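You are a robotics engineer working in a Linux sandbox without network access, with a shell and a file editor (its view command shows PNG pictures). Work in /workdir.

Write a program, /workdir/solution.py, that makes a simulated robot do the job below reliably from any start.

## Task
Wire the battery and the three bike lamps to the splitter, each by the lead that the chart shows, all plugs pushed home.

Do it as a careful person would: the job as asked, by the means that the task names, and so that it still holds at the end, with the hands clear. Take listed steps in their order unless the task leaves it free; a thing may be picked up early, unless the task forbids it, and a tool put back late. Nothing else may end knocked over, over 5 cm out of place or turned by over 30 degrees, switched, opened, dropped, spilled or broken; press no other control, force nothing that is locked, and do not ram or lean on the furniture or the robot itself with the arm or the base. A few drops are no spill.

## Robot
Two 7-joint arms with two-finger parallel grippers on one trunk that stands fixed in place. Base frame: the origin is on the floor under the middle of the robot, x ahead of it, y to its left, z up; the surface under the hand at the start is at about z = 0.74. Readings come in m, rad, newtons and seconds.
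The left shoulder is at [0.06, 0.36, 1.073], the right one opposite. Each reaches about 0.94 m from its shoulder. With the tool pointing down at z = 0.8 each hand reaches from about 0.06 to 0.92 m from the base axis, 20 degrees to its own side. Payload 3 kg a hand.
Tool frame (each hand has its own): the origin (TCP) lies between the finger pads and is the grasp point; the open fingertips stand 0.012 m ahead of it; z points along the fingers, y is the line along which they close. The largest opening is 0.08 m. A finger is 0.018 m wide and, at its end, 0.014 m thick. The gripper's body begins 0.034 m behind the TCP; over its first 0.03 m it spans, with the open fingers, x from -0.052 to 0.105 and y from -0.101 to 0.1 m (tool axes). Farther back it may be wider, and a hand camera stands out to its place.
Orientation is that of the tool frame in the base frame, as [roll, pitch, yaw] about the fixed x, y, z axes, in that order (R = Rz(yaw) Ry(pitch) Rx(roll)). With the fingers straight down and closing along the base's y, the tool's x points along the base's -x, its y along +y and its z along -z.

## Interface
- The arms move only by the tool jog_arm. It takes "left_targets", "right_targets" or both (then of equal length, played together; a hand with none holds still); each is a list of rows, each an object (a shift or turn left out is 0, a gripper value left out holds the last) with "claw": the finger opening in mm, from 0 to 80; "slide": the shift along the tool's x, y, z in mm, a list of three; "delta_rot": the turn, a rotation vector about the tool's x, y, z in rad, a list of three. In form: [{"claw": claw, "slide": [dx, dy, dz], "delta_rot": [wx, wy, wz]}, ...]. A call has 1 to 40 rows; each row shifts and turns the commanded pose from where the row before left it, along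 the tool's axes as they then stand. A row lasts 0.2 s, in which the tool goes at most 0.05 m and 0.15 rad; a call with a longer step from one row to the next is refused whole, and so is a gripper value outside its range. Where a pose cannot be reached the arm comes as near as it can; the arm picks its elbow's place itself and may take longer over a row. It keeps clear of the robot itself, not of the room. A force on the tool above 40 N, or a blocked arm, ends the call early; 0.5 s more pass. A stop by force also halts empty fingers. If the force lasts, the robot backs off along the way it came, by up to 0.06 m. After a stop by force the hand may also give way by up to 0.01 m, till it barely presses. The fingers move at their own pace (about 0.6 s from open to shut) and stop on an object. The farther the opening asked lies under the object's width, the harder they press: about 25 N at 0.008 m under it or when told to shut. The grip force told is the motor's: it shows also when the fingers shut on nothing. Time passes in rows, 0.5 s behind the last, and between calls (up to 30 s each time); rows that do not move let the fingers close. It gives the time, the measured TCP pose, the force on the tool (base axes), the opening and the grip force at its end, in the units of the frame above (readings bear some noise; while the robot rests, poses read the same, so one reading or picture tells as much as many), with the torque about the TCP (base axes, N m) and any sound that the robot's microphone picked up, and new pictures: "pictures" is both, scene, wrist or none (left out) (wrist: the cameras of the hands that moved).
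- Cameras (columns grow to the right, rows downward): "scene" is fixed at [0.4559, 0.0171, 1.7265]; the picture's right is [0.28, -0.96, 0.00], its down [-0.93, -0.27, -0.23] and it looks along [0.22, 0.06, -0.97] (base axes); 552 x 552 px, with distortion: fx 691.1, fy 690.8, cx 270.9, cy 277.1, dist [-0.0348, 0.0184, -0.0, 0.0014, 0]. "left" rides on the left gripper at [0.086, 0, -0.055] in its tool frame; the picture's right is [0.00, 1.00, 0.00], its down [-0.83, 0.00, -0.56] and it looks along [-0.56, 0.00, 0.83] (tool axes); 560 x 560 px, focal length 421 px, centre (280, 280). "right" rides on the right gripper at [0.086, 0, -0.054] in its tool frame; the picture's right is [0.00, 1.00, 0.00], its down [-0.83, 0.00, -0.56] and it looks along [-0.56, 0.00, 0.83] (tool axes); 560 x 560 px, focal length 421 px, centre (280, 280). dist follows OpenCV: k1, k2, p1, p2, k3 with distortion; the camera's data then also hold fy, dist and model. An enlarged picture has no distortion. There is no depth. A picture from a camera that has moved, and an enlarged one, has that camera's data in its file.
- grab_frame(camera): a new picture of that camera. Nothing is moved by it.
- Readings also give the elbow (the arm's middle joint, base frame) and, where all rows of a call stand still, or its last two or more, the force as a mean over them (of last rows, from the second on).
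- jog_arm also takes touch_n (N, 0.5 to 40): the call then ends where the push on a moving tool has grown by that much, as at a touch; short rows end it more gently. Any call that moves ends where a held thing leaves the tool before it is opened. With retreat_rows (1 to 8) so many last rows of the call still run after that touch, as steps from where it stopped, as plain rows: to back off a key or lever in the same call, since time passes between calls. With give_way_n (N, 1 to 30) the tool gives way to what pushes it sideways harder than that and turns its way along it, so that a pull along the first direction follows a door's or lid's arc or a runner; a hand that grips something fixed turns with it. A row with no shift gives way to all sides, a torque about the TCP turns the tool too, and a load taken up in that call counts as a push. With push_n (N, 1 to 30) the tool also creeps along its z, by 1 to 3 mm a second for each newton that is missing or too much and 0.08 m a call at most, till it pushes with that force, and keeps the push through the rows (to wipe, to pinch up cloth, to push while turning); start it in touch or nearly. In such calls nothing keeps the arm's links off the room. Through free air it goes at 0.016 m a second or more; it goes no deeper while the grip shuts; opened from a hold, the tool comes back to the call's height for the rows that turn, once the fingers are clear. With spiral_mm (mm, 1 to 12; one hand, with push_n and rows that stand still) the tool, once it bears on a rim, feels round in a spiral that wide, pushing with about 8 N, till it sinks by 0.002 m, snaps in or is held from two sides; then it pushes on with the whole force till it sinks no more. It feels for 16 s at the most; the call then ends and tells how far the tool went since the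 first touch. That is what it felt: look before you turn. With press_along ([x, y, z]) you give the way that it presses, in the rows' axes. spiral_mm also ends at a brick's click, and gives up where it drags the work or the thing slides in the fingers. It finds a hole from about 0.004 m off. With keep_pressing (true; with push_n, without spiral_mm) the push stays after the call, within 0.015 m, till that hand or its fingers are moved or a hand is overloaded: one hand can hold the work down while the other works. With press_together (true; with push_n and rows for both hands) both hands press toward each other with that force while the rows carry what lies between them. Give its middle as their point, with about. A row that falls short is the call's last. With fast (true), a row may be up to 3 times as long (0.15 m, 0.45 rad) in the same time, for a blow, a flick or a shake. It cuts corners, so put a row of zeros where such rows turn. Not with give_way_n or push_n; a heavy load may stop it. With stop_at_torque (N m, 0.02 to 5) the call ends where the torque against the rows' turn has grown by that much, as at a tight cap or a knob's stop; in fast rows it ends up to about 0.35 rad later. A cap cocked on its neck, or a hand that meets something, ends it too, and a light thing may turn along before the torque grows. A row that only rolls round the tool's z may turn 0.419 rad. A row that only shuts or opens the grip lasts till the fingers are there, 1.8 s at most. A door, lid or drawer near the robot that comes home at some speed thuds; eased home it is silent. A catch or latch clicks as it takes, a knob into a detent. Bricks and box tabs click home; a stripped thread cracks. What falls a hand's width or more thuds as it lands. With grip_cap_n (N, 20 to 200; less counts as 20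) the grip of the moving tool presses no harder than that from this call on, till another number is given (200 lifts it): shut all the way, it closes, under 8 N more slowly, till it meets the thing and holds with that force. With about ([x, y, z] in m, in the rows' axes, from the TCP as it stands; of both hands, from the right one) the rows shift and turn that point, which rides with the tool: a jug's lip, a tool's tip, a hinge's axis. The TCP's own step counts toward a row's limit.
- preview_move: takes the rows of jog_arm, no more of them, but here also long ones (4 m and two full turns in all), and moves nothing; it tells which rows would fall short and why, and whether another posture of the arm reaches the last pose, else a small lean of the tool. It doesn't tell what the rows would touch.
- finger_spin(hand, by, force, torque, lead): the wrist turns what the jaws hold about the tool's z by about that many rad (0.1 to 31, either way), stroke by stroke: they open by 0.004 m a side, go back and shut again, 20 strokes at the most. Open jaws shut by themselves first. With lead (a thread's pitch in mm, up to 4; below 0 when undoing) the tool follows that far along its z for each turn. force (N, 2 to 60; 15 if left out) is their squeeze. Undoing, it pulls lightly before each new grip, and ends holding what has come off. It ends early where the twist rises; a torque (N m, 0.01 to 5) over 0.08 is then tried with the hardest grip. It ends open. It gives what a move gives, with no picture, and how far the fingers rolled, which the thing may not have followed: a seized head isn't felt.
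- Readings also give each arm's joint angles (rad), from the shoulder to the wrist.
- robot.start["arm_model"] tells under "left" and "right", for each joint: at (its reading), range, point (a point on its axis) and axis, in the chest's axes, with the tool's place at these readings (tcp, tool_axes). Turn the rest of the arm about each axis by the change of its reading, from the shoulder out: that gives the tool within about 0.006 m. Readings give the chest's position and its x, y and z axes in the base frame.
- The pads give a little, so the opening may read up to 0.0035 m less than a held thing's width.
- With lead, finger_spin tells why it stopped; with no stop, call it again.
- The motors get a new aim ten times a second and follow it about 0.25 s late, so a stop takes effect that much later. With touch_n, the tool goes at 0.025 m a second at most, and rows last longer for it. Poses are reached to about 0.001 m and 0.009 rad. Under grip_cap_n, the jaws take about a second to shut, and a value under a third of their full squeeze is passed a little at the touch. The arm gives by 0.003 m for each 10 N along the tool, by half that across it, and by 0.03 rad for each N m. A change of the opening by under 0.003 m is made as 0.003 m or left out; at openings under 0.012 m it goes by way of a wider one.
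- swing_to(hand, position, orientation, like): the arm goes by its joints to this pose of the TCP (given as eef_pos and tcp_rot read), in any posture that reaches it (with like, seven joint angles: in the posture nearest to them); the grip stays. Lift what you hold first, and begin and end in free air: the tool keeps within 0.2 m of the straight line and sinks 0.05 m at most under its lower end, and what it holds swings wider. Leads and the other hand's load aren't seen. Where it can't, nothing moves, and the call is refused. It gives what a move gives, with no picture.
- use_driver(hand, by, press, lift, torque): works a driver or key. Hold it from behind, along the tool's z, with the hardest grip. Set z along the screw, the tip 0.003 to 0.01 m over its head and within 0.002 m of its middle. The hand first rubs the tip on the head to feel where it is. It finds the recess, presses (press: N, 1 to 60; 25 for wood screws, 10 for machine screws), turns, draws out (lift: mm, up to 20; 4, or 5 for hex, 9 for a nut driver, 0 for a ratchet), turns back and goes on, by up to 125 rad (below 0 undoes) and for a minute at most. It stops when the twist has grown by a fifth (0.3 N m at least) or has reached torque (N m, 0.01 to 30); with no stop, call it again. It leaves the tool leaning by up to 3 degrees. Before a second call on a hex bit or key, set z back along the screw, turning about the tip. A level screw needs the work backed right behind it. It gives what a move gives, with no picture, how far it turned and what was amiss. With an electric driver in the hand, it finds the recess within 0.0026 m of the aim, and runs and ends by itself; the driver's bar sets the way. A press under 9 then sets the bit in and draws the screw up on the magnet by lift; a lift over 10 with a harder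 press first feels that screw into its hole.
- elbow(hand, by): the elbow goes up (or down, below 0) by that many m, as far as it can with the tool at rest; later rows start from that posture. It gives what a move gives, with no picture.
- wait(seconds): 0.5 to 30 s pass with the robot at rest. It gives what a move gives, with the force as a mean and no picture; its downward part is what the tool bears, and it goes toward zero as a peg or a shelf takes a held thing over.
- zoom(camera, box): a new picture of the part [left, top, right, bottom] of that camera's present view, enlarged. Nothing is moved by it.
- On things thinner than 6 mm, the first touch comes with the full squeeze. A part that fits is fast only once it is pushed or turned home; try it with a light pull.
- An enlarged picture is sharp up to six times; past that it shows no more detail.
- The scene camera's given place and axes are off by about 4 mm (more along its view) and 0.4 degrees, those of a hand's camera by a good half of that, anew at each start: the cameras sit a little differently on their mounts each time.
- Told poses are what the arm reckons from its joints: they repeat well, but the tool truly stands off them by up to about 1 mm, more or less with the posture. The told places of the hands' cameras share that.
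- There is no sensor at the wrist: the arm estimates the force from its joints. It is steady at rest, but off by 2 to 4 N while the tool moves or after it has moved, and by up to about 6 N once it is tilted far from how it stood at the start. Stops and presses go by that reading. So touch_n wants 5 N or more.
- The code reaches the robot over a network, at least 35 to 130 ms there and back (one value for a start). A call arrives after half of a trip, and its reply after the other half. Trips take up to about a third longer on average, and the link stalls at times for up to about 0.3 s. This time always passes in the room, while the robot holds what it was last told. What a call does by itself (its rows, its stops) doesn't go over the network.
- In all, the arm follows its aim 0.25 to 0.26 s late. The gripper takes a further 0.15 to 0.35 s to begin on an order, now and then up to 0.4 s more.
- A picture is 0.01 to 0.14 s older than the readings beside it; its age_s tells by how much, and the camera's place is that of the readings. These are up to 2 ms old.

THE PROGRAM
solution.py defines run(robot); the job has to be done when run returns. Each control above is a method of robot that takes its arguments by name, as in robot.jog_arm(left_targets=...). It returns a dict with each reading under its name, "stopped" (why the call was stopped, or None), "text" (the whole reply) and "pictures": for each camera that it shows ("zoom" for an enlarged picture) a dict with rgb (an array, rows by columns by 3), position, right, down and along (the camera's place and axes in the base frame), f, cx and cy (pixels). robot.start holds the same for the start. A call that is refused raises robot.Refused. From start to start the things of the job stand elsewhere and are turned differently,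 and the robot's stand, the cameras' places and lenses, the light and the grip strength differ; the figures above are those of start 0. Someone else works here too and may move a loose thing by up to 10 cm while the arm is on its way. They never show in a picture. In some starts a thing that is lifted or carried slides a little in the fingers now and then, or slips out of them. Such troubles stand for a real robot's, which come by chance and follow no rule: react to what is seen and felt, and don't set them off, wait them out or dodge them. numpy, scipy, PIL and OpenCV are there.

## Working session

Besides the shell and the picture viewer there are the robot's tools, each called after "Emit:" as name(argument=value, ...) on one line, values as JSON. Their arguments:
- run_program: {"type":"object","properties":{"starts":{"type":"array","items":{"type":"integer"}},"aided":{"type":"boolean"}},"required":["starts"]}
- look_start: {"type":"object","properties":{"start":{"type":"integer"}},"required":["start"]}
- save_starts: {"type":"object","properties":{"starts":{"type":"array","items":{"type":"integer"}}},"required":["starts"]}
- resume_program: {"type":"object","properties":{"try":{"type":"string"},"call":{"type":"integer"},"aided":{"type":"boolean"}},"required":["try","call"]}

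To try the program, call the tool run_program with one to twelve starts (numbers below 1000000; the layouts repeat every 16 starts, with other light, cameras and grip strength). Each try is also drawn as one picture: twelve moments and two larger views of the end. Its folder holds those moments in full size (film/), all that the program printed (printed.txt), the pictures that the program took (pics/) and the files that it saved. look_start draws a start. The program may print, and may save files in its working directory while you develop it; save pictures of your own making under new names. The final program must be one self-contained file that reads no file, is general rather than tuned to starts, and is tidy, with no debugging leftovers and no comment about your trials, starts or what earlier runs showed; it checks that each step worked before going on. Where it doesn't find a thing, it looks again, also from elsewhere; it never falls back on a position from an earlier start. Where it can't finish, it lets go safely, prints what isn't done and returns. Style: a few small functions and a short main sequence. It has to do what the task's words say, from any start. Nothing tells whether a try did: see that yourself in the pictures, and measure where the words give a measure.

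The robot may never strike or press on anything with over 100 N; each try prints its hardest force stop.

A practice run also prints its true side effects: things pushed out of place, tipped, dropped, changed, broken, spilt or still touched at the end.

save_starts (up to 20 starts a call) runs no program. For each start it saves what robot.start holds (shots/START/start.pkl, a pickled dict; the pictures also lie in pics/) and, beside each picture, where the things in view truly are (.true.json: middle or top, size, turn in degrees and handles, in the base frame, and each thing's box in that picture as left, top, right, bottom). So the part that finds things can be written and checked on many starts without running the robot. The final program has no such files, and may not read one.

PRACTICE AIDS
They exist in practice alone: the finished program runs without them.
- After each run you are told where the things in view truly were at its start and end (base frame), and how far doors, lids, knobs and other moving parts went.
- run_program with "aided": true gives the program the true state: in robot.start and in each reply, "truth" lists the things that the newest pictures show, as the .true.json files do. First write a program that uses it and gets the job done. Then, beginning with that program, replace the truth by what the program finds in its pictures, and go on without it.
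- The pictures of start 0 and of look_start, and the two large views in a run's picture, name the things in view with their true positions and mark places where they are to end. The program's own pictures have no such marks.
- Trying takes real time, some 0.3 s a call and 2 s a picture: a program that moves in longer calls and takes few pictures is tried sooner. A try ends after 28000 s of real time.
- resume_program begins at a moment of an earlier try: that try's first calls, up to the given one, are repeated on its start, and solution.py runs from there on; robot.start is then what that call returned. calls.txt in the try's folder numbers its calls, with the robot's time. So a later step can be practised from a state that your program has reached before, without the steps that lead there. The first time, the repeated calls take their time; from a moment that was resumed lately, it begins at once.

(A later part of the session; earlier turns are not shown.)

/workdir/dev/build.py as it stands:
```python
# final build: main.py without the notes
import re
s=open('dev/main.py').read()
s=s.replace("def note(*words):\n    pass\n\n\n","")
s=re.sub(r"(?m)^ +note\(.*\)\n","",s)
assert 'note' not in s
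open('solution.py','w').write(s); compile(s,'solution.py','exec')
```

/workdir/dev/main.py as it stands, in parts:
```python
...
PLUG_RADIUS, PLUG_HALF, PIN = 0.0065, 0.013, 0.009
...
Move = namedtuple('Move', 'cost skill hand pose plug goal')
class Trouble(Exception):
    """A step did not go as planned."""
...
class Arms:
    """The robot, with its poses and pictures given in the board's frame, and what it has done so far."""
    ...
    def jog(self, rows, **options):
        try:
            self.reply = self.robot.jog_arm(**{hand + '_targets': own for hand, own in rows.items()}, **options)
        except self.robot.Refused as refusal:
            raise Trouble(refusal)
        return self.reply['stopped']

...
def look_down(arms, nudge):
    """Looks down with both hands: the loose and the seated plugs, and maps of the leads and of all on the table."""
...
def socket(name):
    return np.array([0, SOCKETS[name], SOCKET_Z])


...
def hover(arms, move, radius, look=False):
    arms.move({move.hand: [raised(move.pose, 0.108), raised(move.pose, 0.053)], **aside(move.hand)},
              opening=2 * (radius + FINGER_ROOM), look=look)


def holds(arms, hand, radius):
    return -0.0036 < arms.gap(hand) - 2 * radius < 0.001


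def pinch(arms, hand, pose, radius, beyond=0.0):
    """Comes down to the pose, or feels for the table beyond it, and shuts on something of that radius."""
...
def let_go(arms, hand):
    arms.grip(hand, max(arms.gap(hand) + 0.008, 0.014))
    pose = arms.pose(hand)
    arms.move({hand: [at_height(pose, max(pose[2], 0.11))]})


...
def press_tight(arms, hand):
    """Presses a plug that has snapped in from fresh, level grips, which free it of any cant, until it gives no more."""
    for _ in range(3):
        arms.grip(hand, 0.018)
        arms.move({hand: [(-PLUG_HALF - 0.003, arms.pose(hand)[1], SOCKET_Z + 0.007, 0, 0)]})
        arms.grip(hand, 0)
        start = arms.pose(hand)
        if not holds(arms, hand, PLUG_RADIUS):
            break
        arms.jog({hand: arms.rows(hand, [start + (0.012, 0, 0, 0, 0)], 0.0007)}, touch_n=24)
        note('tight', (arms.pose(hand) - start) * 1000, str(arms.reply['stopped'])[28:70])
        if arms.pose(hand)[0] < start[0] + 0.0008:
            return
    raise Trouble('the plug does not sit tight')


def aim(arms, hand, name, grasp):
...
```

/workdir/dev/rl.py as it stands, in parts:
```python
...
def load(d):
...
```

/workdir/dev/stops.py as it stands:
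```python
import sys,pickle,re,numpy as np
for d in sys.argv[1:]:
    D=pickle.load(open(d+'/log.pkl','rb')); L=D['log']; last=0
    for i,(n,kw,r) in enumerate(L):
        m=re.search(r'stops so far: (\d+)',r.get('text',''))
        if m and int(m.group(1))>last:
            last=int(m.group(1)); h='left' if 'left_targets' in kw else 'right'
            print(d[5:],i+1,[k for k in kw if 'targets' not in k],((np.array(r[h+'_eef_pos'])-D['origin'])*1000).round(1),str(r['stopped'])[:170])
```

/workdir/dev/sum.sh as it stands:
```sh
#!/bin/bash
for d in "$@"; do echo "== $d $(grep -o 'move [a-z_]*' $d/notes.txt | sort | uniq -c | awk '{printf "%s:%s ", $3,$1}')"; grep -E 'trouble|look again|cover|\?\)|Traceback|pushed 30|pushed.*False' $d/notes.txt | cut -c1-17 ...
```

```bash
cd /workdir; sed -i 's/0.0007)}, touch_n=24)/0.0007)}, touch_n=16)/' dev/main.py; grep -n "touch_n" dev/main.py; python - <<'E'
import pickle,glob
g=[]
for d in sorted(glob.glob('runs/01[1-4]*')+glob.glob('runs/023*')):
    L=pickle.load(open(d+'/log.pkl','rb'))['log']
    v=[max(r['left_grasp_force'],r['right_grasp_force']) for n,kw,r in L if 'push_n' in kw]
    g.append(round(sorted(v)[len(v)//2]))
print(sorted(g))
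E
cat > solution.py <<'E'
import re
def run(robot):
    print(re.sub(r'(?m)^(left_|right_|chest|truth).*\n?', '', robot.start['text'])[:700])
E
```

```text
205:        touched = self.jog({hand: rows}, touch_n=6)
668:        arms.jog({hand: arms.rows(hand, [start + (0.012, 0, 0, 0, 0)], 0.0007)}, touch_n=16)
[22, 22, 22, 24, 26, 27, 27, 27, 28, 28, 29, 30, 32, 33, 34, 35, 35, 35, 37, 37, 38, 38, 39, 41, 41, 42, 42, 42, 42, 44, 44, 44]
```

Emit:
resume_program(try="017_start60", call=157, aided=true)

```text
start 60: the program ran to its end; ended at 413 s after 0 calls; force stops 1, the hardest at 40 N; side effects: ls yellow lead a is still touched; picture: runs/024_start60/film.png
truly, at the start (base frame, m): blue lead middle [0.63, -0.103, 0.743]; blue plug middle [0.615, 0.098, 0.746], turned 4.0 degrees; blue plug middle [0.645, -0.305, 0.746], turned -176.0 degrees; red lead middle [0.595, 0.029, 0.743]; red plug middle [0.589, 0.23, 0.746], turned 2.0 degrees; red plug middle [0.603, -0.173, 0.746], turned -178.0 degrees; white lead middle [0.562, -0.084, 0.743]; white plug middle [0.56, 0.117, 0.746], turned 1.0 degrees; white plug middle [0.565, -0.286, 0.746], turned -179.0 degrees; yellow lead middle [0.481, -0.052, 0.743]; yellow plug middle [0.51, 0.148, 0.746], turned -9.0 degrees; yellow plug middle [0.451, -0.251, 0.746], turned 171.0 degrees; pedal platform middle [0.677, 0.36, 0.81], turned -90.0 degrees; spindle nut middle [0.594, 0.39, 0.763], turned -90.0 degrees; wiring chart middle [0.863, 0.04, 0.873], turned -87.0 degrees
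truly, at the end (base frame, m): blue lead middle [0.544, -0.158, 0.763]; blue plug middle [0.649, -0.127, 0.782], turned -90.0 degrees; blue plug middle [0.649, -0.203, 0.782], turned -90.0 degrees; red lead middle [0.554, 0.047, 0.76]; red plug middle [0.649, 0.142, 0.782], turned -90.0 degrees; red plug middle [0.649, -0.051, 0.782], turned -90.0 degrees; white lead middle [0.552, -0.185, 0.768]; white plug middle [0.649, -0.089, 0.782], turned -90.0 degrees; white plug middle [0.649, -0.282, 0.782], turned -90.0 degrees; yellow lead middle [0.545, 0.015, 0.763]; yellow plug middle [0.648, 0.058, 0.783], turned -90.0 degrees; yellow plug middle [0.649, -0.013, 0.782], turned -90.0 degrees; wiring chart middle [0.863, 0.04, 0.873], turned -87.0 degrees; pedal platform middle [0.677, 0.36, 0.81], turned -90.0 degrees; spindle nut middle [0.594, 0.39, 0.763], turned -90.0 degrees; orange t-shirt middle [0.577, -0.678, 0.742], its own corners (two of the hem, then the upper outer ends) [[0.809, -0.844, 0.742], [0.809, -0.511, 0.742], [0.462, -0.425, 0.743], [0.462, -0.93, 0.743]], the middle of its top edge [0.374, -0.678, 0.742], 100% lying open
t: 412.8
left joints allow a turn about the tool's z of: [4.712, -2.094]
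the left tool went since the first touch: [0.0078, 0.0002, 0.0012]
heard: snap
stops so far: 1, the hardest at 40 N
stopped in row 3 (left hand): it sank and bears again, or is held from two sides; the commanded pose is now the measured one
```

```bash
cd /workdir; python dev/build.py; wc -l solution.py
```

```text
801 solution.py
```

```bash
cd /workdir; python - <<'E'
s=open('dev/main.py').read()
s=s.replace('''        if not holds(arms, hand, PLUG_RADIUS):
            break
        arms.jog({hand: arms.rows''','''        if not holds(arms, hand, PLUG_RADIUS):
            raise Trouble('the plug did not stay in its socket')
        arms.jog({hand: arms.rows''')
s=s.replace('''            return
    raise Trouble('the plug does not sit tight')
''','''            break
''')
open('dev/main.py','w').write(s)
import pickle,glob
for d in sorted(glob.glob('runs/01[1-4]*')):
    L=pickle.load(open(d+'/log.pkl','rb'))['log']
    v=[max(r['left_grasp_force'],r['right_grasp_force']) for n,kw,r in L if 'push_n' in kw]
    if sorted(v)[len(v)//2]<26.5: print(d,sorted(v)[len(v)//2])
E
sed -n '/^def press_tight/,/^def aim/p' dev/main.py
```

```text
runs/012_start18 21.9
runs/012_start29 24.1
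runs/013_start37 22.1
runs/014_start52 22.0
runs/014_start55 25.9
def press_tight(arms, hand):
    """Presses a plug that has snapped in from fresh, level grips, which free it of any cant, until it gives no more."""
    for _ in range(3):
        arms.grip(hand, 0.018)
        arms.move({hand: [(-PLUG_HALF - 0.003, arms.pose(hand)[1], SOCKET_Z + 0.007, 0, 0)]})
        arms.grip(hand, 0)
        start = arms.pose(hand)
        if not holds(arms, hand, PLUG_RADIUS):
            raise Trouble('the plug did not stay in its socket')
        arms.jog({hand: arms.rows(hand, [start + (0.012, 0, 0, 0, 0)], 0.0007)}, touch_n=16)
        note('tight', (arms.pose(hand) - start) * 1000, str(arms.reply['stopped'])[28:70])
        if arms.pose(hand)[0] < start[0] + 0.0008:
            break


def aim(arms, hand, name, grasp):
```

```bash
cd /workdir; cat dev/main.py dev/dbg.py > solution.py
```

```text
(no output)
```

Emit:
run_program(starts=[18,37,52,62], aided=true)

```text
start 18: the program ran to its end; ended at 502 s after 211 calls; force stops 0; side effects: none; picture: runs/025_start18/film.png
truly, at the start (base frame, m): blue lead middle [0.577, -0.023, 0.744]; blue plug middle [0.57, 0.179, 0.747], turned 1.0 degrees; blue plug middle [0.58, -0.225, 0.746], turned -179.0 degrees; red lead middle [0.563, 0.044, 0.743]; red plug middle [0.595, 0.243, 0.746], turned -8.0 degrees; red plug middle [0.535, -0.156, 0.746], turned 171.0 degrees; white lead middle [0.482, -0.076, 0.744]; white plug middle [0.442, 0.12, 0.746], turned 7.0 degrees; white plug middle [0.518, -0.274, 0.746], turned -170.0 degrees; yellow lead middle [0.496, 0.034, 0.743]; yellow plug middle [0.507, 0.235, 0.746], turned -5.0 degrees; yellow plug middle [0.473, -0.167, 0.746], turned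 172.0 degrees; pedal platform middle [0.627, 0.41, 0.81], turned -90.0 degrees; spindle nut middle [0.544, 0.44, 0.763], turned -90.0 degrees
truly, at the end (base frame, m): blue lead middle [0.494, -0.105, 0.763]; blue plug middle [0.599, -0.077, 0.782], turned -90.0 degrees; blue plug middle [0.599, -0.153, 0.782], turned -91.0 degrees; red lead middle [0.502, 0.093, 0.765]; red plug middle [0.599, 0.192, 0.782], turned 90.0 degrees; red plug middle [0.599, -0.001, 0.782], turned 90.0 degrees; white lead middle [0.502, -0.135, 0.768]; white plug middle [0.599, -0.039, 0.782], turned -90.0 degrees; white plug middle [0.599, -0.232, 0.782], turned -90.0 degrees; yellow lead middle [0.494, 0.066, 0.763]; yellow plug middle [0.599, 0.108, 0.782], turned -90.0 degrees; yellow plug middle [0.599, 0.037, 0.782], turned -90.0 degrees; pedal platform middle [0.627, 0.41, 0.81], turned -90.0 degrees; spindle nut middle [0.544, 0.44, 0.763], turned -90.0 degrees; wiring chart middle [0.831, 0.003, 0.873], turned -91.0 degrees
All eight plugs are home.

start 37: the program ran to its end; ended at 469 s after 201 calls; force stops 0; side effects: none; picture: runs/025_start37/film.png
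truly, at the start (base frame, m): blue lead middle [0.739, 0.109, 0.743]; blue plug middle [0.732, 0.311, 0.746], turned 2.0 degrees; blue plug middle [0.745, -0.092, 0.746], turned -178.0 degrees; red lead middle [0.708, 0.199, 0.743]; red plug middle [0.714, 0.401, 0.746], turned -1.0 degrees; red plug middle [0.704, -0.003, 0.746], turned 179.0 degrees; white lead middle [0.626, 0.017, 0.743]; white plug middle [0.647, 0.218, 0.746], turned -6.0 degrees; white plug middle [0.605, -0.184, 0.746], turned 173.0 degrees; yellow lead middle [0.609, 0.126, 0.743]; yellow plug middle [0.623, 0.326, 0.746], turned -3.0 degrees; yellow plug middle [0.562, -0.069, 0.746], turned 156.0 degrees
truly, at the end (base frame, m): blue lead middle [0.644, -0.007, 0.763]; blue plug middle [0.749, 0.023, 0.782], turned -90.0 degrees; blue plug middle [0.749, -0.053, 0.782], turned -90.0 degrees; red lead middle [0.654, 0.196, 0.76]; red plug middle [0.749, 0.292, 0.782], turned -90.0 degrees; red plug middle [0.749, 0.099, 0.782], turned -90.0 degrees; white lead middle [0.651, -0.035, 0.767]; white plug middle [0.749, 0.061, 0.782], turned -90.0 degrees; white plug middle [0.749, -0.132, 0.782], turned -90.0 degrees; yellow lead middle [0.645, 0.164, 0.762]; yellow plug middle [0.749, 0.208, 0.782], turned -90.0 degrees; yellow plug middle [0.749, 0.137, 0.782], turned -90.0 degrees; pedal platform middle [0.777, 0.51, 0.81], turned -90.0 degrees; spindle nut middle [0.694, 0.54, 0.763], turned -90.0 degrees; wiring chart middle [0.971, 0.071, 0.873], turned -89.0 degrees
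All eight plugs are home.

start 52: the program ran to its end; ended at 453 s after 198 calls; force stops 0; side effects: none; picture: runs/025_start52/film.png
truly, at the start (base frame, m): blue lead middle [0.683, -0.102, 0.743]; blue plug middle [0.695, 0.099, 0.746], turned -5.0 degrees; blue plug middle [0.678, -0.303, 0.746], turned 179.0 degrees; red lead middle [0.665, -0.034, 0.743]; red plug middle [0.687, 0.167, 0.746], turned -7.0 degrees; red plug middle [0.645, -0.234, 0.746], turned 174.0 degrees; white lead middle [0.581, -0.009, 0.743]; white plug middle [0.642, 0.184, 0.746], turned -16.0 degrees; white plug middle [0.522, -0.201, 0.746], turned 165.0 degrees; yellow lead middle [0.547, -0.11, 0.744]; yellow plug middle [0.565, 0.09, 0.746], turned -14.0 degrees; yellow plug middle [0.535, -0.312, 0.746], turned 172.0 degrees; pedal platform middle [0.727, 0.36, 0.81], turned -90.0 degrees; spindle nut middle [0.644, 0.39, 0.763], turned -90.0 degrees
truly, at the end (base frame, m): blue lead middle [0.595, -0.168, 0.764]; blue plug middle [0.699, -0.127, 0.782], turned 90.0 degrees; blue plug middle [0.699, -0.203, 0.782], turned 90.0 degrees; red lead middle [0.604, 0.046, 0.76]; red plug middle [0.699, 0.142, 0.782], turned -90.0 degrees; red plug middle [0.699, -0.051, 0.782], turned -90.0 degrees; white lead middle [0.602, -0.185, 0.767]; white plug middle [0.699, -0.089, 0.782], turned -90.0 degrees; white plug middle [0.699, -0.282, 0.782], turned -90.0 degrees; yellow lead middle [0.595, 0.014, 0.762]; yellow plug middle [0.699, 0.058, 0.782], turned -90.0 degrees; yellow plug middle [0.699, -0.013, 0.782], turned -90.0 degrees; pedal platform middle [0.727, 0.36, 0.81], turned -90.0 degrees; wiring chart middle [0.916, -0.137, 0.873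], turned -86.0 degrees
All eight plugs are home.

start 62: the program ran to its end; ended at 481 s after 197 calls; force stops 0; side effects: none; picture: runs/025_start62/film.png
truly, at the start (base frame, m): blue lead middle [0.588, -0.06, 0.743]; blue plug middle [0.58, 0.142, 0.746], turned 2.0 degrees; blue plug middle [0.595, -0.262, 0.746], turned -178.0 degrees; red lead middle [0.547, 0.058, 0.743]; red plug middle [0.552, 0.26, 0.746], turned -1.0 degrees; red plug middle [0.544, -0.144, 0.746], turned 179.0 degrees; white lead middle [0.468, -0.07, 0.744]; white plug middle [0.499, 0.13, 0.746], turned -4.0 degrees; white plug middle [0.45, -0.269, 0.746], turned -179.0 degrees; yellow lead middle [0.489, -0.083, 0.743]; yellow plug middle [0.441, 0.112, 0.746], turned 9.0 degrees; yellow plug middle [0.525, -0.281, 0.746], turned -175.0 degrees; pedal platform middle [0.627, 0.41, 0.81], turned -90.0 degrees; spindle nut middle [0.544, 0.44, 0.763], turned -90.0 degrees; wiring chart middle [0.808, -0.046, 0.873], turned -97.0 degrees; orange t-shirt middle [0.527, -0.628, 0.742], its own corners (two of the hem, then the upper outer ends) [[0.759, -0.794, 0.742], [0.759, -0.461, 0.742], [0.412, -0.375, 0.743], [0.412, -0.88, 0.743]], the middle of its top edge [0.324, -0.628, 0.742], 100% lying open
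truly, at the end (base frame, m): blue lead middle [0.494, -0.11, 0.762]; blue plug middle [0.599, -0.077, 0.782], turned -90.0 degrees; blue plug middle [0.599, -0.153, 0.782], turned -90.0 degrees; red lead middle [0.503, 0.094, 0.76]; red plug middle [0.599, 0.192, 0.782], turned -90.0 degrees; red plug middle [0.599, -0.001, 0.782], turned -90.0 degrees; white lead middle [0.502, -0.136, 0.766]; white plug middle [0.599, -0.039, 0.782], turned -90.0 degrees; white plug middle [0.599, -0.232, 0.782], turned -90.0 degrees; yellow lead middle [0.495, 0.065, 0.762]; yellow plug middle [0.599, 0.108, 0.782], turned -90.0 degrees; yellow plug middle [0.599, 0.037, 0.782], turned -90.0 degrees; pedal platform middle [0.627, 0.41, 0.81], turned -90.0 degrees; spindle nut middle [0.544, 0.44, 0.763], turned -90.0 degrees; wiring chart middle [0.808, -0.046, 0.873], turned -97.0 degrees
All eight plugs are home.
```

```bash
cd /workdir; python dev/build.py; dev/sum.sh runs/025*; for d in runs/025*; do grep tight $d/notes.txt | sed 's/.*tight \[ *\([^ ]*\) .*\] \(.\?\).*/\1\2/' | tr '\n' ' '; echo; done; python dev/stops.py runs/025* | cut -c1-250 | head -20
```

```text
== runs/025_start18 carry_cable:3 carry_plug:5 plug_in:8 rake:4 
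== runs/025_start37 carry_cable:1 carry_plug:6 plug_in:8 rake:5 
== runs/025_start52 carry_cable:2 carry_plug:4 plug_in:8 rake:5 
[440s #190] pushed 24 [ 10.   -0.5   0.7  17.9 -22.9] False it sank and bears again, or is held from
[443s #191] pushed 30 [ 15.8  -0.5  -0.1  20.1 -64.9] True it sank and bears again, or is held from
== runs/025_start62 carry_cable:1 carry_plug:5 plug_in:8 rake:5 
0.1) 0.2) 0.1d 0.1: 0.: 0.: 0.1) 0.) 
0.1: 0.) 0.: 0.1: -0.: 0.1) 0.1: 0.1: 
0.) 0.1) -0.) 0.1: 0.1) 0.1) 0.1) 0.1: 
0.3d 0.1d 0.1d 0.2: 0.2: 0.1: 0.1) 0.1) 
```

```bash
cd /workdir; cat > /tmp/t.py <<'E'

def _run(robot):
    arms = Arms(robot); arms.origin = np.array([0.6125,-0.02,0.7403])
    pose = np.r_[socket('battery') + (-0.015, 0, 0.007), 0, 0]
    hover(arms, Move(0, None, 'left', pose, None, None), PLUG_RADIUS); pinch(arms, 'left', pose, PLUG_RADIUS)
    press_tight(arms, 'left'); let_go(arms, 'left'); look_down(arms, 0)
E
cat dev/main.py dev/dbg.py /tmp/t.py > solution.py
```

```text
(no output)
```

Emit:
resume_program(try="017_start57", call=211, aided=true)

```text
start 57: the program ran to its end; ended at 549 s after 15 calls; force stops 0; side effects: none; picture: runs/026_start57/film.png
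truly, at the start (base frame, m): blue lead middle [0.584, -0.057, 0.743]; blue plug middle [0.566, 0.143, 0.747], turned 17.0 degrees; blue plug middle [0.581, -0.258, 0.746], turned -178.0 degrees; red lead middle [0.575, 0.049, 0.744]; red plug middle [0.583, 0.25, 0.746], turned 0.0 degrees; red plug middle [0.548, -0.15, 0.746], turned 166.0 degrees; white lead middle [0.495, -0.089, 0.743]; white plug middle [0.527, 0.11, 0.746], turned -15.0 degrees; white plug middle [0.478, -0.29, 0.746], turned 175.0 degrees; yellow lead middle [0.488, 0.03, 0.743]; yellow plug middle [0.52, 0.229, 0.747], turned -9.0 degrees; yellow plug middle [0.457, -0.17, 0.747], turned 171.0 degrees; pedal platform middle [0.627, 0.41, 0.81], turned -90.0 degrees; spindle nut middle [0.544, 0.44, 0.763], turned -90.0 degrees; wiring chart middle [0.801, -0.035, 0.873], turned -86.0 degrees; orange t-shirt middle [0.527, -0.628, 0.742], its own corners (two of the hem, then the upper outer ends) [[0.759, -0.794, 0.742], [0.759, -0.461, 0.742], [0.412, -0.375, 0.743], [0.412, -0.88, 0.743]], the middle of its top edge [0.324, -0.628, 0.742], 100% lying open
truly, at the end (base frame, m): blue lead middle [0.526, -0.061, 0.769]; blue plug middle [0.599, -0.077, 0.782], turned -91.0 degrees; blue plug middle [0.599, -0.153, 0.782], turned -90.0 degrees; red lead middle [0.508, 0.085, 0.762]; red plug middle [0.599, 0.192, 0.782], turned -90.0 degrees; red plug middle [0.599, -0.001, 0.782], turned -90.0 degrees; white lead middle [0.502, -0.134, 0.766]; white plug middle [0.599, -0.039, 0.782], turned -90.0 degrees; white plug middle [0.599, -0.232, 0.782], turned -90.0 degrees; yellow lead middle [0.495, 0.065, 0.763]; yellow plug middle [0.599, 0.108, 0.782], turned -90.0 degrees; yellow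 plug middle [0.599, 0.037, 0.782], turned -90.0 degrees; pedal platform middle [0.627, 0.41, 0.81], turned -90.0 degrees; spindle nut middle [0.544, 0.44, 0.763], turned -90.0 degrees; wiring chart middle [0.801, -0.035, 0.873], turned -86.0 degrees
```

```bash
cd /workdir; grep tight runs/026_start57/notes.txt; python dev/build.py; cp solution.py dev/final_v2.py; md5sum solution.py; awk 'length>120' solution.py; grep -n "note\|open(\|pickle\|truth\|print" solution.py
```

```text
[538s #8] tight [ 1.4  0.   0.1  0.  -4. ] ): the force on the tool changed by as muc
[543s #12] tight [ 0.2 -0.1 -0.2  0.   0. ] : the force on the tool changed by as much
6d19d65b0b49ad0b06a7fae4edec6c02  solution.py
19:CHART = {'red': ('IN', 'battery'), 'yellow': ('TAIL', 'tail lamp'),  # as printed on the set's wiring chart
797:        print('Stopped:', trouble)
800:    print('Not plugged in: ' + ', '.join(missing) if missing else 'All eight plugs are home.')
```

Emit:
run_program(starts=[64,65,66,67,68,69,70,71])

```text
start 64: the program ran to its end; ended at 519 s after 216 calls; force stops 0; side effects: none; picture: runs/027_start64/film.png
truly, at the start (base frame, m): blue lead middle [0.719, 0.017, 0.743]; blue plug middle [0.73, 0.218, 0.746], turned -3.0 degrees; blue plug middle [0.708, -0.185, 0.746], turned 177.0 degrees; red lead middle [0.698, 0.174, 0.743]; red plug middle [0.704, 0.37, 0.746], turned -16.0 degrees; red plug middle [0.707, -0.026, 0.746], turned 175.0 degrees; white lead middle [0.677, 0.084, 0.744]; white plug middle [0.742, 0.272, 0.746], turned -31.0 degrees; white plug middle [0.659, -0.114, 0.746], turned -178.0 degrees; yellow lead middle [0.612, 0.077, 0.743]; yellow plug middle [0.611, 0.279, 0.746], turned 0.0 degrees; yellow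 plug middle [0.612, -0.124, 0.746], turned -180.0 degrees
truly, at the end (base frame, m): blue lead middle [0.644, -0.007, 0.763]; blue plug middle [0.749, 0.023, 0.782], turned -91.0 degrees; blue plug middle [0.749, -0.053, 0.782], turned -90.0 degrees; red lead middle [0.654, 0.196, 0.761]; red plug middle [0.749, 0.292, 0.782], turned -90.0 degrees; red plug middle [0.749, 0.099, 0.783], turned -90.0 degrees; white lead middle [0.651, -0.034, 0.769]; white plug middle [0.749, 0.061, 0.782], turned 89.0 degrees; white plug middle [0.749, -0.132, 0.782], turned 90.0 degrees; yellow lead middle [0.644, 0.165, 0.762]; yellow plug middle [0.749, 0.208, 0.782], turned -90.0 degrees; yellow plug middle [0.749, 0.137, 0.782], turned -90.0 degrees; pedal platform middle [0.777, 0.51, 0.81], turned -90.0 degrees; spindle nut middle [0.694, 0.54, 0.763], turned -90.0 degrees; wiring chart middle [0.948, 0.034, 0.873], turned -96.0 degrees
All eight plugs are home.

start 65: the program ran to its end; ended at 518 s after 210 calls; force stops 0; side effects: none; picture: runs/027_start65/film.png
truly, at the start (base frame, m): blue lead middle [0.642, 0.003, 0.743]; blue plug middle [0.64, 0.205, 0.746], turned 0.0 degrees; blue plug middle [0.643, -0.199, 0.746], turned -180.0 degrees; red lead middle [0.597, 0.072, 0.743]; red plug middle [0.607, 0.273, 0.746], turned -2.0 degrees; red plug middle [0.59, -0.13, 0.746], turned 179.0 degrees; white lead middle [0.572, -0.029, 0.743]; white plug middle [0.547, 0.171, 0.746], turned 7.0 degrees; white plug middle [0.598, -0.229, 0.746], turned -172.0 degrees; yellow lead middle [0.477, 0.007, 0.743]; yellow plug middle [0.477, 0.209, 0.746], turned 0.0 degrees; yellow plug middle [0.476, -0.194, 0.746], turned 180.0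 degrees; pedal platform middle [0.677, 0.46, 0.81], turned -90.0 degrees; spindle nut middle [0.594, 0.49, 0.763], turned -90.0 degrees; orange t-shirt middle [0.577, -0.578, 0.742], its own corners (two of the hem, then the upper outer ends) [[0.809, -0.744, 0.742], [0.809, -0.411, 0.742], [0.462, -0.325, 0.743], [0.462, -0.83, 0.743]], the middle of its top edge [0.374, -0.578, 0.742], 100% lying open
truly, at the end (base frame, m): blue lead middle [0.544, -0.059, 0.762]; blue plug middle [0.649, -0.027, 0.782], turned -90.0 degrees; blue plug middle [0.649, -0.103, 0.782], turned -90.0 degrees; red lead middle [0.554, 0.146, 0.76]; red plug middle [0.649, 0.242, 0.782], turned -90.0 degrees; red plug middle [0.649, 0.049, 0.782], turned -90.0 degrees; white lead middle [0.552, -0.086, 0.767]; white plug middle [0.649, 0.011, 0.782], turned -89.0 degrees; white plug middle [0.649, -0.182, 0.782], turned -90.0 degrees; yellow lead middle [0.545, 0.114, 0.762]; yellow plug middle [0.649, 0.158, 0.782], turned -90.0 degrees; yellow plug middle [0.649, 0.087, 0.782], turned -90.0 degrees; pedal platform middle [0.677, 0.46, 0.81], turned -90.0 degrees; wiring chart middle [0.856, 0.087, 0.873], turned -88.0 degrees
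All eight plugs are home.

start 66: the program ran to its end; ended at 651 s after 276 calls; force stops 0; side effects: none; picture: runs/027_start66/film.png
truly, at the start (base frame, m): blue lead middle [0.577, -0.023, 0.744]; blue plug middle [0.57, 0.179, 0.747], turned 1.0 degrees; blue plug middle [0.58, -0.225, 0.746], turned -179.0 degrees; red lead middle [0.563, 0.044, 0.743]; red plug middle [0.595, 0.243, 0.746], turned -8.0 degrees; red plug middle [0.535, -0.156, 0.746], turned 171.0 degrees; white lead middle [0.482, -0.076, 0.744]; white plug middle [0.442, 0.12, 0.746], turned 7.0 degrees; white plug middle [0.518, -0.274, 0.746], turned -170.0 degrees; yellow lead middle [0.496, 0.034, 0.743]; yellow plug middle [0.507, 0.235, 0.746], turned -5.0 degrees; yellow plug middle [0.473, -0.167, 0.746], turned 172.0 degrees; pedal platform middle [0.627, 0.41, 0.81], turned -90.0 degrees; spindle nut middle [0.544, 0.44, 0.763], turned -90.0 degrees; leaflet middle [0.835, 0.58, 0.873], turned -90.0 degrees; wiring chart middle [0.831, 0.003, 0.873], turned -91.0 degrees
truly, at the end (base frame, m): blue lead middle [0.499, -0.118, 0.784]; blue plug middle [0.599, -0.077, 0.782], turned 89.0 degrees; blue plug middle [0.599, -0.153, 0.782], turned -89.0 degrees; red lead middle [0.503, 0.095, 0.761]; red plug middle [0.599, 0.192, 0.782], turned 90.0 degrees; red plug middle [0.599, -0.001, 0.782], turned -90.0 degrees; white lead middle [0.498, -0.135, 0.789]; white plug middle [0.599, -0.039, 0.782], turned -90.0 degrees; white plug middle [0.599, -0.232, 0.782], turned -90.0 degrees; yellow lead middle [0.495, 0.065, 0.762]; yellow plug middle [0.599, 0.108, 0.782], turned -90.0 degrees; yellow plug middle [0.599, 0.037, 0.782], turned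 -90.0 degrees; pedal platform middle [0.627, 0.41, 0.81], turned -90.0 degrees; wiring chart middle [0.831, 0.003, 0.873], turned -91.0 degrees
All eight plugs are home.

start 67: the program ran to its end; ended at 926 s after 394 calls; force stops 0; side effects: none; picture: runs/027_start67/film.png
truly, at the start (base frame, m): blue lead middle [0.586, -0.015, 0.743]; blue plug middle [0.592, 0.187, 0.746], turned -2.0 degrees; blue plug middle [0.578, -0.217, 0.746], turned 178.0 degrees; red lead middle [0.548, 0.081, 0.744]; red plug middle [0.572, 0.281, 0.746], turned -1.0 degrees; red plug middle [0.526, -0.12, 0.746], turned 177.0 degrees; white lead middle [0.473, -0.035, 0.743]; white plug middle [0.508, 0.163, 0.746], turned -10.0 degrees; white plug middle [0.438, -0.234, 0.746], turned 170.0 degrees; yellow lead middle [0.551, 0.077, 0.743]; yellow plug middle [0.513, 0.274, 0.746], turned 1.0 degrees; yellow plug middle [0.595, -0.12, 0.747], turned -172.0 degrees; wiring chart middle [0.806, 0.037, 0.873], turned -94.0 degrees; pedal platform middle [0.627, 0.46, 0.81], turned -90.0 degrees; spindle nut middle [0.544, 0.49, 0.763], turned -90.0 degrees
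truly, at the end (base frame, m): blue lead middle [0.521, -0.015, 0.764]; blue plug middle [0.598, -0.027, 0.782], turned -92.0 degrees; blue plug middle [0.599, -0.103, 0.782], turned 90.0 degrees; red lead middle [0.504, 0.134, 0.765]; red plug middle [0.599, 0.242, 0.782], turned -90.0 degrees; red plug middle [0.599, 0.049, 0.782], turned -90.0 degrees; white lead middle [0.532, -0.076, 0.801]; white plug middle [0.599, 0.011, 0.782], turned -90.0 degrees; white plug middle [0.597, -0.182, 0.782], turned -91.0 degrees; yellow lead middle [0.499, 0.1, 0.762]; yellow plug middle [0.599, 0.158, 0.782], turned -90.0 degrees; yellow plug middle [0.599, 0.087, 0.782], turned -90.0 degrees; pedal platform middle [0.627, 0.46, 0.81], turned -90.0 degrees; wiring chart middle [0.806, 0.037, 0.873], turned -94.0 degrees
All eight plugs are home.

start 68: the program ran to its end; ended at 498 s after 216 calls; force stops 0; side effects: none; picture: runs/027_start68/film.png
truly, at the start (base frame, m): blue lead middle [0.683, -0.102, 0.743]; blue plug middle [0.695, 0.1, 0.746], turned -5.0 degrees; blue plug middle [0.678, -0.303, 0.746], turned 179.0 degrees; red lead middle [0.665, -0.033, 0.743]; red plug middle [0.687, 0.167, 0.746], turned -7.0 degrees; red plug middle [0.645, -0.234, 0.746], turned 174.0 degrees; white lead middle [0.581, -0.008, 0.743]; white plug middle [0.642, 0.184, 0.746], turned -16.0 degrees; white plug middle [0.522, -0.201, 0.746], turned 165.0 degrees; yellow lead middle [0.547, -0.11, 0.744]; yellow plug middle [0.565, 0.09, 0.746], turned -14.0 degrees; yellow plug middle [0.535, -0.312, 0.746], turned 172.0 degrees; pedal platform middle [0.727, 0.36, 0.81], turned -90.0 degrees; spindle nut middle [0.644, 0.39, 0.763],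 turned -90.0 degrees
truly, at the end (base frame, m): blue lead middle [0.594, -0.155, 0.763]; blue plug middle [0.699, -0.127, 0.782], turned -90.0 degrees; blue plug middle [0.699, -0.203, 0.782], turned -91.0 degrees; red lead middle [0.603, 0.046, 0.76]; red plug middle [0.699, 0.142, 0.782], turned -89.0 degrees; red plug middle [0.699, -0.051, 0.782], turned -90.0 degrees; white lead middle [0.602, -0.186, 0.768]; white plug middle [0.699, -0.089, 0.782], turned -90.0 degrees; white plug middle [0.699, -0.282, 0.782], turned -90.0 degrees; yellow lead middle [0.595, 0.014, 0.762]; yellow plug middle [0.699, 0.058, 0.782], turned -90.0 degrees; yellow plug middle [0.699, -0.013, 0.782], turned -90.0 degrees; pedal platform middle [0.727, 0.36, 0.81], turned -90.0 degrees; wiring chart middle [0.916, -0.136, 0.873], turned -86.0 degrees
All eight plugs are home.

start 69: the program ran to its end; ended at 478 s after 204 calls; force stops 0; side effects: none; picture: runs/027_start69/film.png
truly, at the start (base frame, m): blue lead middle [0.739, 0.109, 0.743]; blue plug middle [0.732, 0.311, 0.746], turned 2.0 degrees; blue plug middle [0.745, -0.092, 0.746], turned -178.0 degrees; red lead middle [0.708, 0.199, 0.743]; red plug middle [0.714, 0.401, 0.746], turned -1.0 degrees; red plug middle [0.704, -0.003, 0.746], turned 179.0 degrees; white lead middle [0.626, 0.017, 0.743]; white plug middle [0.647, 0.218, 0.746], turned -6.0 degrees; white plug middle [0.605, -0.184, 0.746], turned 173.0 degrees; yellow lead middle [0.609, 0.126, 0.743]; yellow plug middle [0.623, 0.326, 0.746], turned -3.0 degrees; yellow plug middle [0.562, -0.069, 0.746], turned 156.0 degrees; pedal platform middle [0.777, 0.51, 0.81], turned -90.0 degrees; spindle nut middle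 [0.694, 0.54, 0.763], turned -90.0 degrees; wiring chart middle [0.971, 0.071, 0.873], turned -89.0 degrees
truly, at the end (base frame, m): blue lead middle [0.644, -0.008, 0.763]; blue plug middle [0.749, 0.023, 0.782], turned -90.0 degrees; blue plug middle [0.749, -0.053, 0.782], turned -90.0 degrees; red lead middle [0.654, 0.196, 0.76]; red plug middle [0.749, 0.292, 0.782], turned -90.0 degrees; red plug middle [0.749, 0.099, 0.782], turned -90.0 degrees; white lead middle [0.652, -0.036, 0.768]; white plug middle [0.749, 0.061, 0.782], turned -90.0 degrees; white plug middle [0.749, -0.132, 0.782], turned -90.0 degrees; yellow lead middle [0.645, 0.164, 0.763]; yellow plug middle [0.749, 0.208, 0.783], turned -89.0 degrees; yellow plug middle [0.749, 0.137, 0.782], turned -90.0 degrees; pedal platform middle [0.777, 0.51, 0.81], turned -90.0 degrees; spindle nut middle [0.694, 0.54, 0.763], turned -90.0 degrees; wiring chart middle [0.971, 0.071, 0.873], turned -89.0 degrees
All eight plugs are home.

start 70: the program ran to its end; ended at 536 s after 223 calls; force stops 0; side effects: none; picture: runs/027_start70/film.png
truly, at the start (base frame, m): blue lead middle [0.585, 0.01, 0.743]; blue plug middle [0.596, 0.211, 0.746], turned -3.0 degrees; blue plug middle [0.573, -0.192, 0.746], turned 177.0 degrees; red lead middle [0.534, 0.043, 0.743]; red plug middle [0.528, 0.245, 0.746], turned 2.0 degrees; red plug middle [0.54, -0.159, 0.746], turned -178.0 degrees; white lead middle [0.488, -0.068, 0.744]; white plug middle [0.411, 0.11, 0.746], turned 41.0 degrees; white plug middle [0.502, -0.266, 0.746], turned -179.0 degrees; yellow lead middle [0.494, 0.12, 0.743]; yellow plug middle [0.514, 0.321, 0.746], turned -6.0 degrees; yellow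 plug middle [0.474, -0.081, 0.746], turned 174.0 degrees; pedal platform middle [0.627, 0.41, 0.81], turned -90.0 degrees; wiring chart middle [0.794, -0.006, 0.873], turned -93.0 degrees
truly, at the end (base frame, m): blue lead middle [0.494, -0.105, 0.763]; blue plug middle [0.599, -0.077, 0.782], turned -90.0 degrees; blue plug middle [0.599, -0.153, 0.782], turned -90.0 degrees; red lead middle [0.503, 0.095, 0.76]; red plug middle [0.599, 0.192, 0.782], turned -90.0 degrees; red plug middle [0.599, -0.001, 0.782], turned -90.0 degrees; white lead middle [0.502, -0.135, 0.767]; white plug middle [0.599, -0.039, 0.782], turned -90.0 degrees; white plug middle [0.599, -0.232, 0.782], turned -90.0 degrees; yellow lead middle [0.495, 0.064, 0.762]; yellow plug middle [0.599, 0.108, 0.782], turned -90.0 degrees; yellow plug middle [0.599, 0.037, 0.782], turned -90.0 degrees; pedal platform middle [0.627, 0.41, 0.81], turned -90.0 degrees; spindle nut middle [0.544, 0.44, 0.763], turned -90.0 degrees; wiring chart middle [0.794, -0.006, 0.873], turned -93.0 degrees
All eight plugs are home.

start 71: the program ran to its end; ended at 558 s after 232 calls; force stops 0; side effects: none; picture: runs/027_start71/film.png
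truly, at the start (base frame, m): blue lead middle [0.638, -0.035, 0.743]; blue plug middle [0.638, 0.166, 0.746], turned 0.0 degrees; blue plug middle [0.638, -0.237, 0.746], turned 180.0 degrees; red lead middle [0.55, -0.006, 0.744]; red plug middle [0.559, 0.195, 0.746], turned 6.0 degrees; red plug middle [0.563, -0.203, 0.746], turned -159.0 degrees; white lead middle [0.598, -0.137, 0.743]; white plug middle [0.603, 0.065, 0.746], turned -1.0 degrees; white plug middle [0.594, -0.339, 0.746], turned 180.0 degrees; yellow lead middle [0.569, -0.071, 0.744]; yellow plug middle [0.541, 0.129, 0.746], turned -1.0 degrees; yellow plug middle [0.611, -0.268, 0.747], turned -172.0 degrees; pedal platform middle [0.677, 0.36, 0.81], turned -90.0 degrees; spindle nut middle [0.594, 0.39, 0.763], turned -90.0 degrees
truly, at the end (base frame, m): blue lead middle [0.544, -0.156, 0.762]; blue plug middle [0.649, -0.127, 0.782], turned -90.0 degrees; blue plug middle [0.649, -0.203, 0.782], turned -90.0 degrees; red lead middle [0.552, 0.047, 0.767]; red plug middle [0.649, 0.142, 0.783], turned -90.0 degrees; red plug middle [0.649, -0.051, 0.782], turned -90.0 degrees; white lead middle [0.551, -0.18, 0.767]; white plug middle [0.649, -0.089, 0.782], turned -90.0 degrees; white plug middle [0.649, -0.282, 0.782], turned -91.0 degrees; yellow lead middle [0.545, 0.017, 0.762]; yellow plug middle [0.649, 0.058, 0.782], turned -90.0 degrees; yellow plug middle [0.649, -0.013, 0.782], turned -90.0 degrees; pedal platform middle [0.677, 0.36, 0.81], turned -90.0 degrees; wiring chart middle [0.868, -0.076, 0.873], turned -86.0 degrees
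All eight plugs are home.
```

```bash
cd /workdir; cat > dev/surveys.py <<'E'
# montage of the survey pictures (both hands, stitched) of a run without logs: run from to step
import sys,glob,json,os,cv2,numpy as np
d=sys.argv[1]; out=[]
fs=sorted(glob.glob(d+'/pics/*_left.json'),key=lambda f:int(os.path.basename(f).split('_')[0]))
for f in fs:
    n=int(os.path.basename(f).split('_')[0]); r=f.replace('_left','_right')
    if n<3 or not os.path.exists(r): continue
    a,b=json.load(open(f)),json.load(open(r))
    if min(a['position'][2],b['position'][2])<1.0 or abs(a['position'][0]-b['position'][0])>0.01 or a['position'][1]-b['position'][1]>0.39: continue
    ims=[cv2.imread(x[:-5]+'.png')[::-1,::-1] for x in (f,r)]
    im=np.hstack([ims[0][150:,140:500],ims[1][150:,60:450]]); im=cv2.resize(im,None,fx=0.55,fy=0.55,interpolation=cv2.INTER_AREA)
    out.append((n,im))
print(len(out),[n for n,_ in out])
a,b=int(sys.argv[2]),int(sys.argv[3]); sel=[]
for k,(n,im) in list(enumerate(out))[a:b]:
    cv2.putText(im,f'{k}',(4,16),0,0.55,(255,255,255),2); sel.append(cv2.copyMakeBorder(im,1,1,1,1,0))
while len(sel)%4: sel.append(sel[0]*0)
cv2.imwrite('/tmp/m.png',np.vstack([np.hstack(sel[i:i+4]) for i in range(0,len(sel),4)]))
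E
python dev/surveys.py runs/027_start67 0 24; cp /tmp/m.png /tmp/m1.png; python dev/surveys.py runs/027_start67 24 48 >/dev/null
```

```text
39 [4, 16, 30, 37, 52, 59, 72, 84, 97, 108, 119, 125, 131, 143, 155, 171, 187, 199, 212, 225, 240, 247, 258, 270, 285, 296, 311, 327, 336, 351, 366, 381, 389, 397, 406, 414, 422, 432, 448]
```

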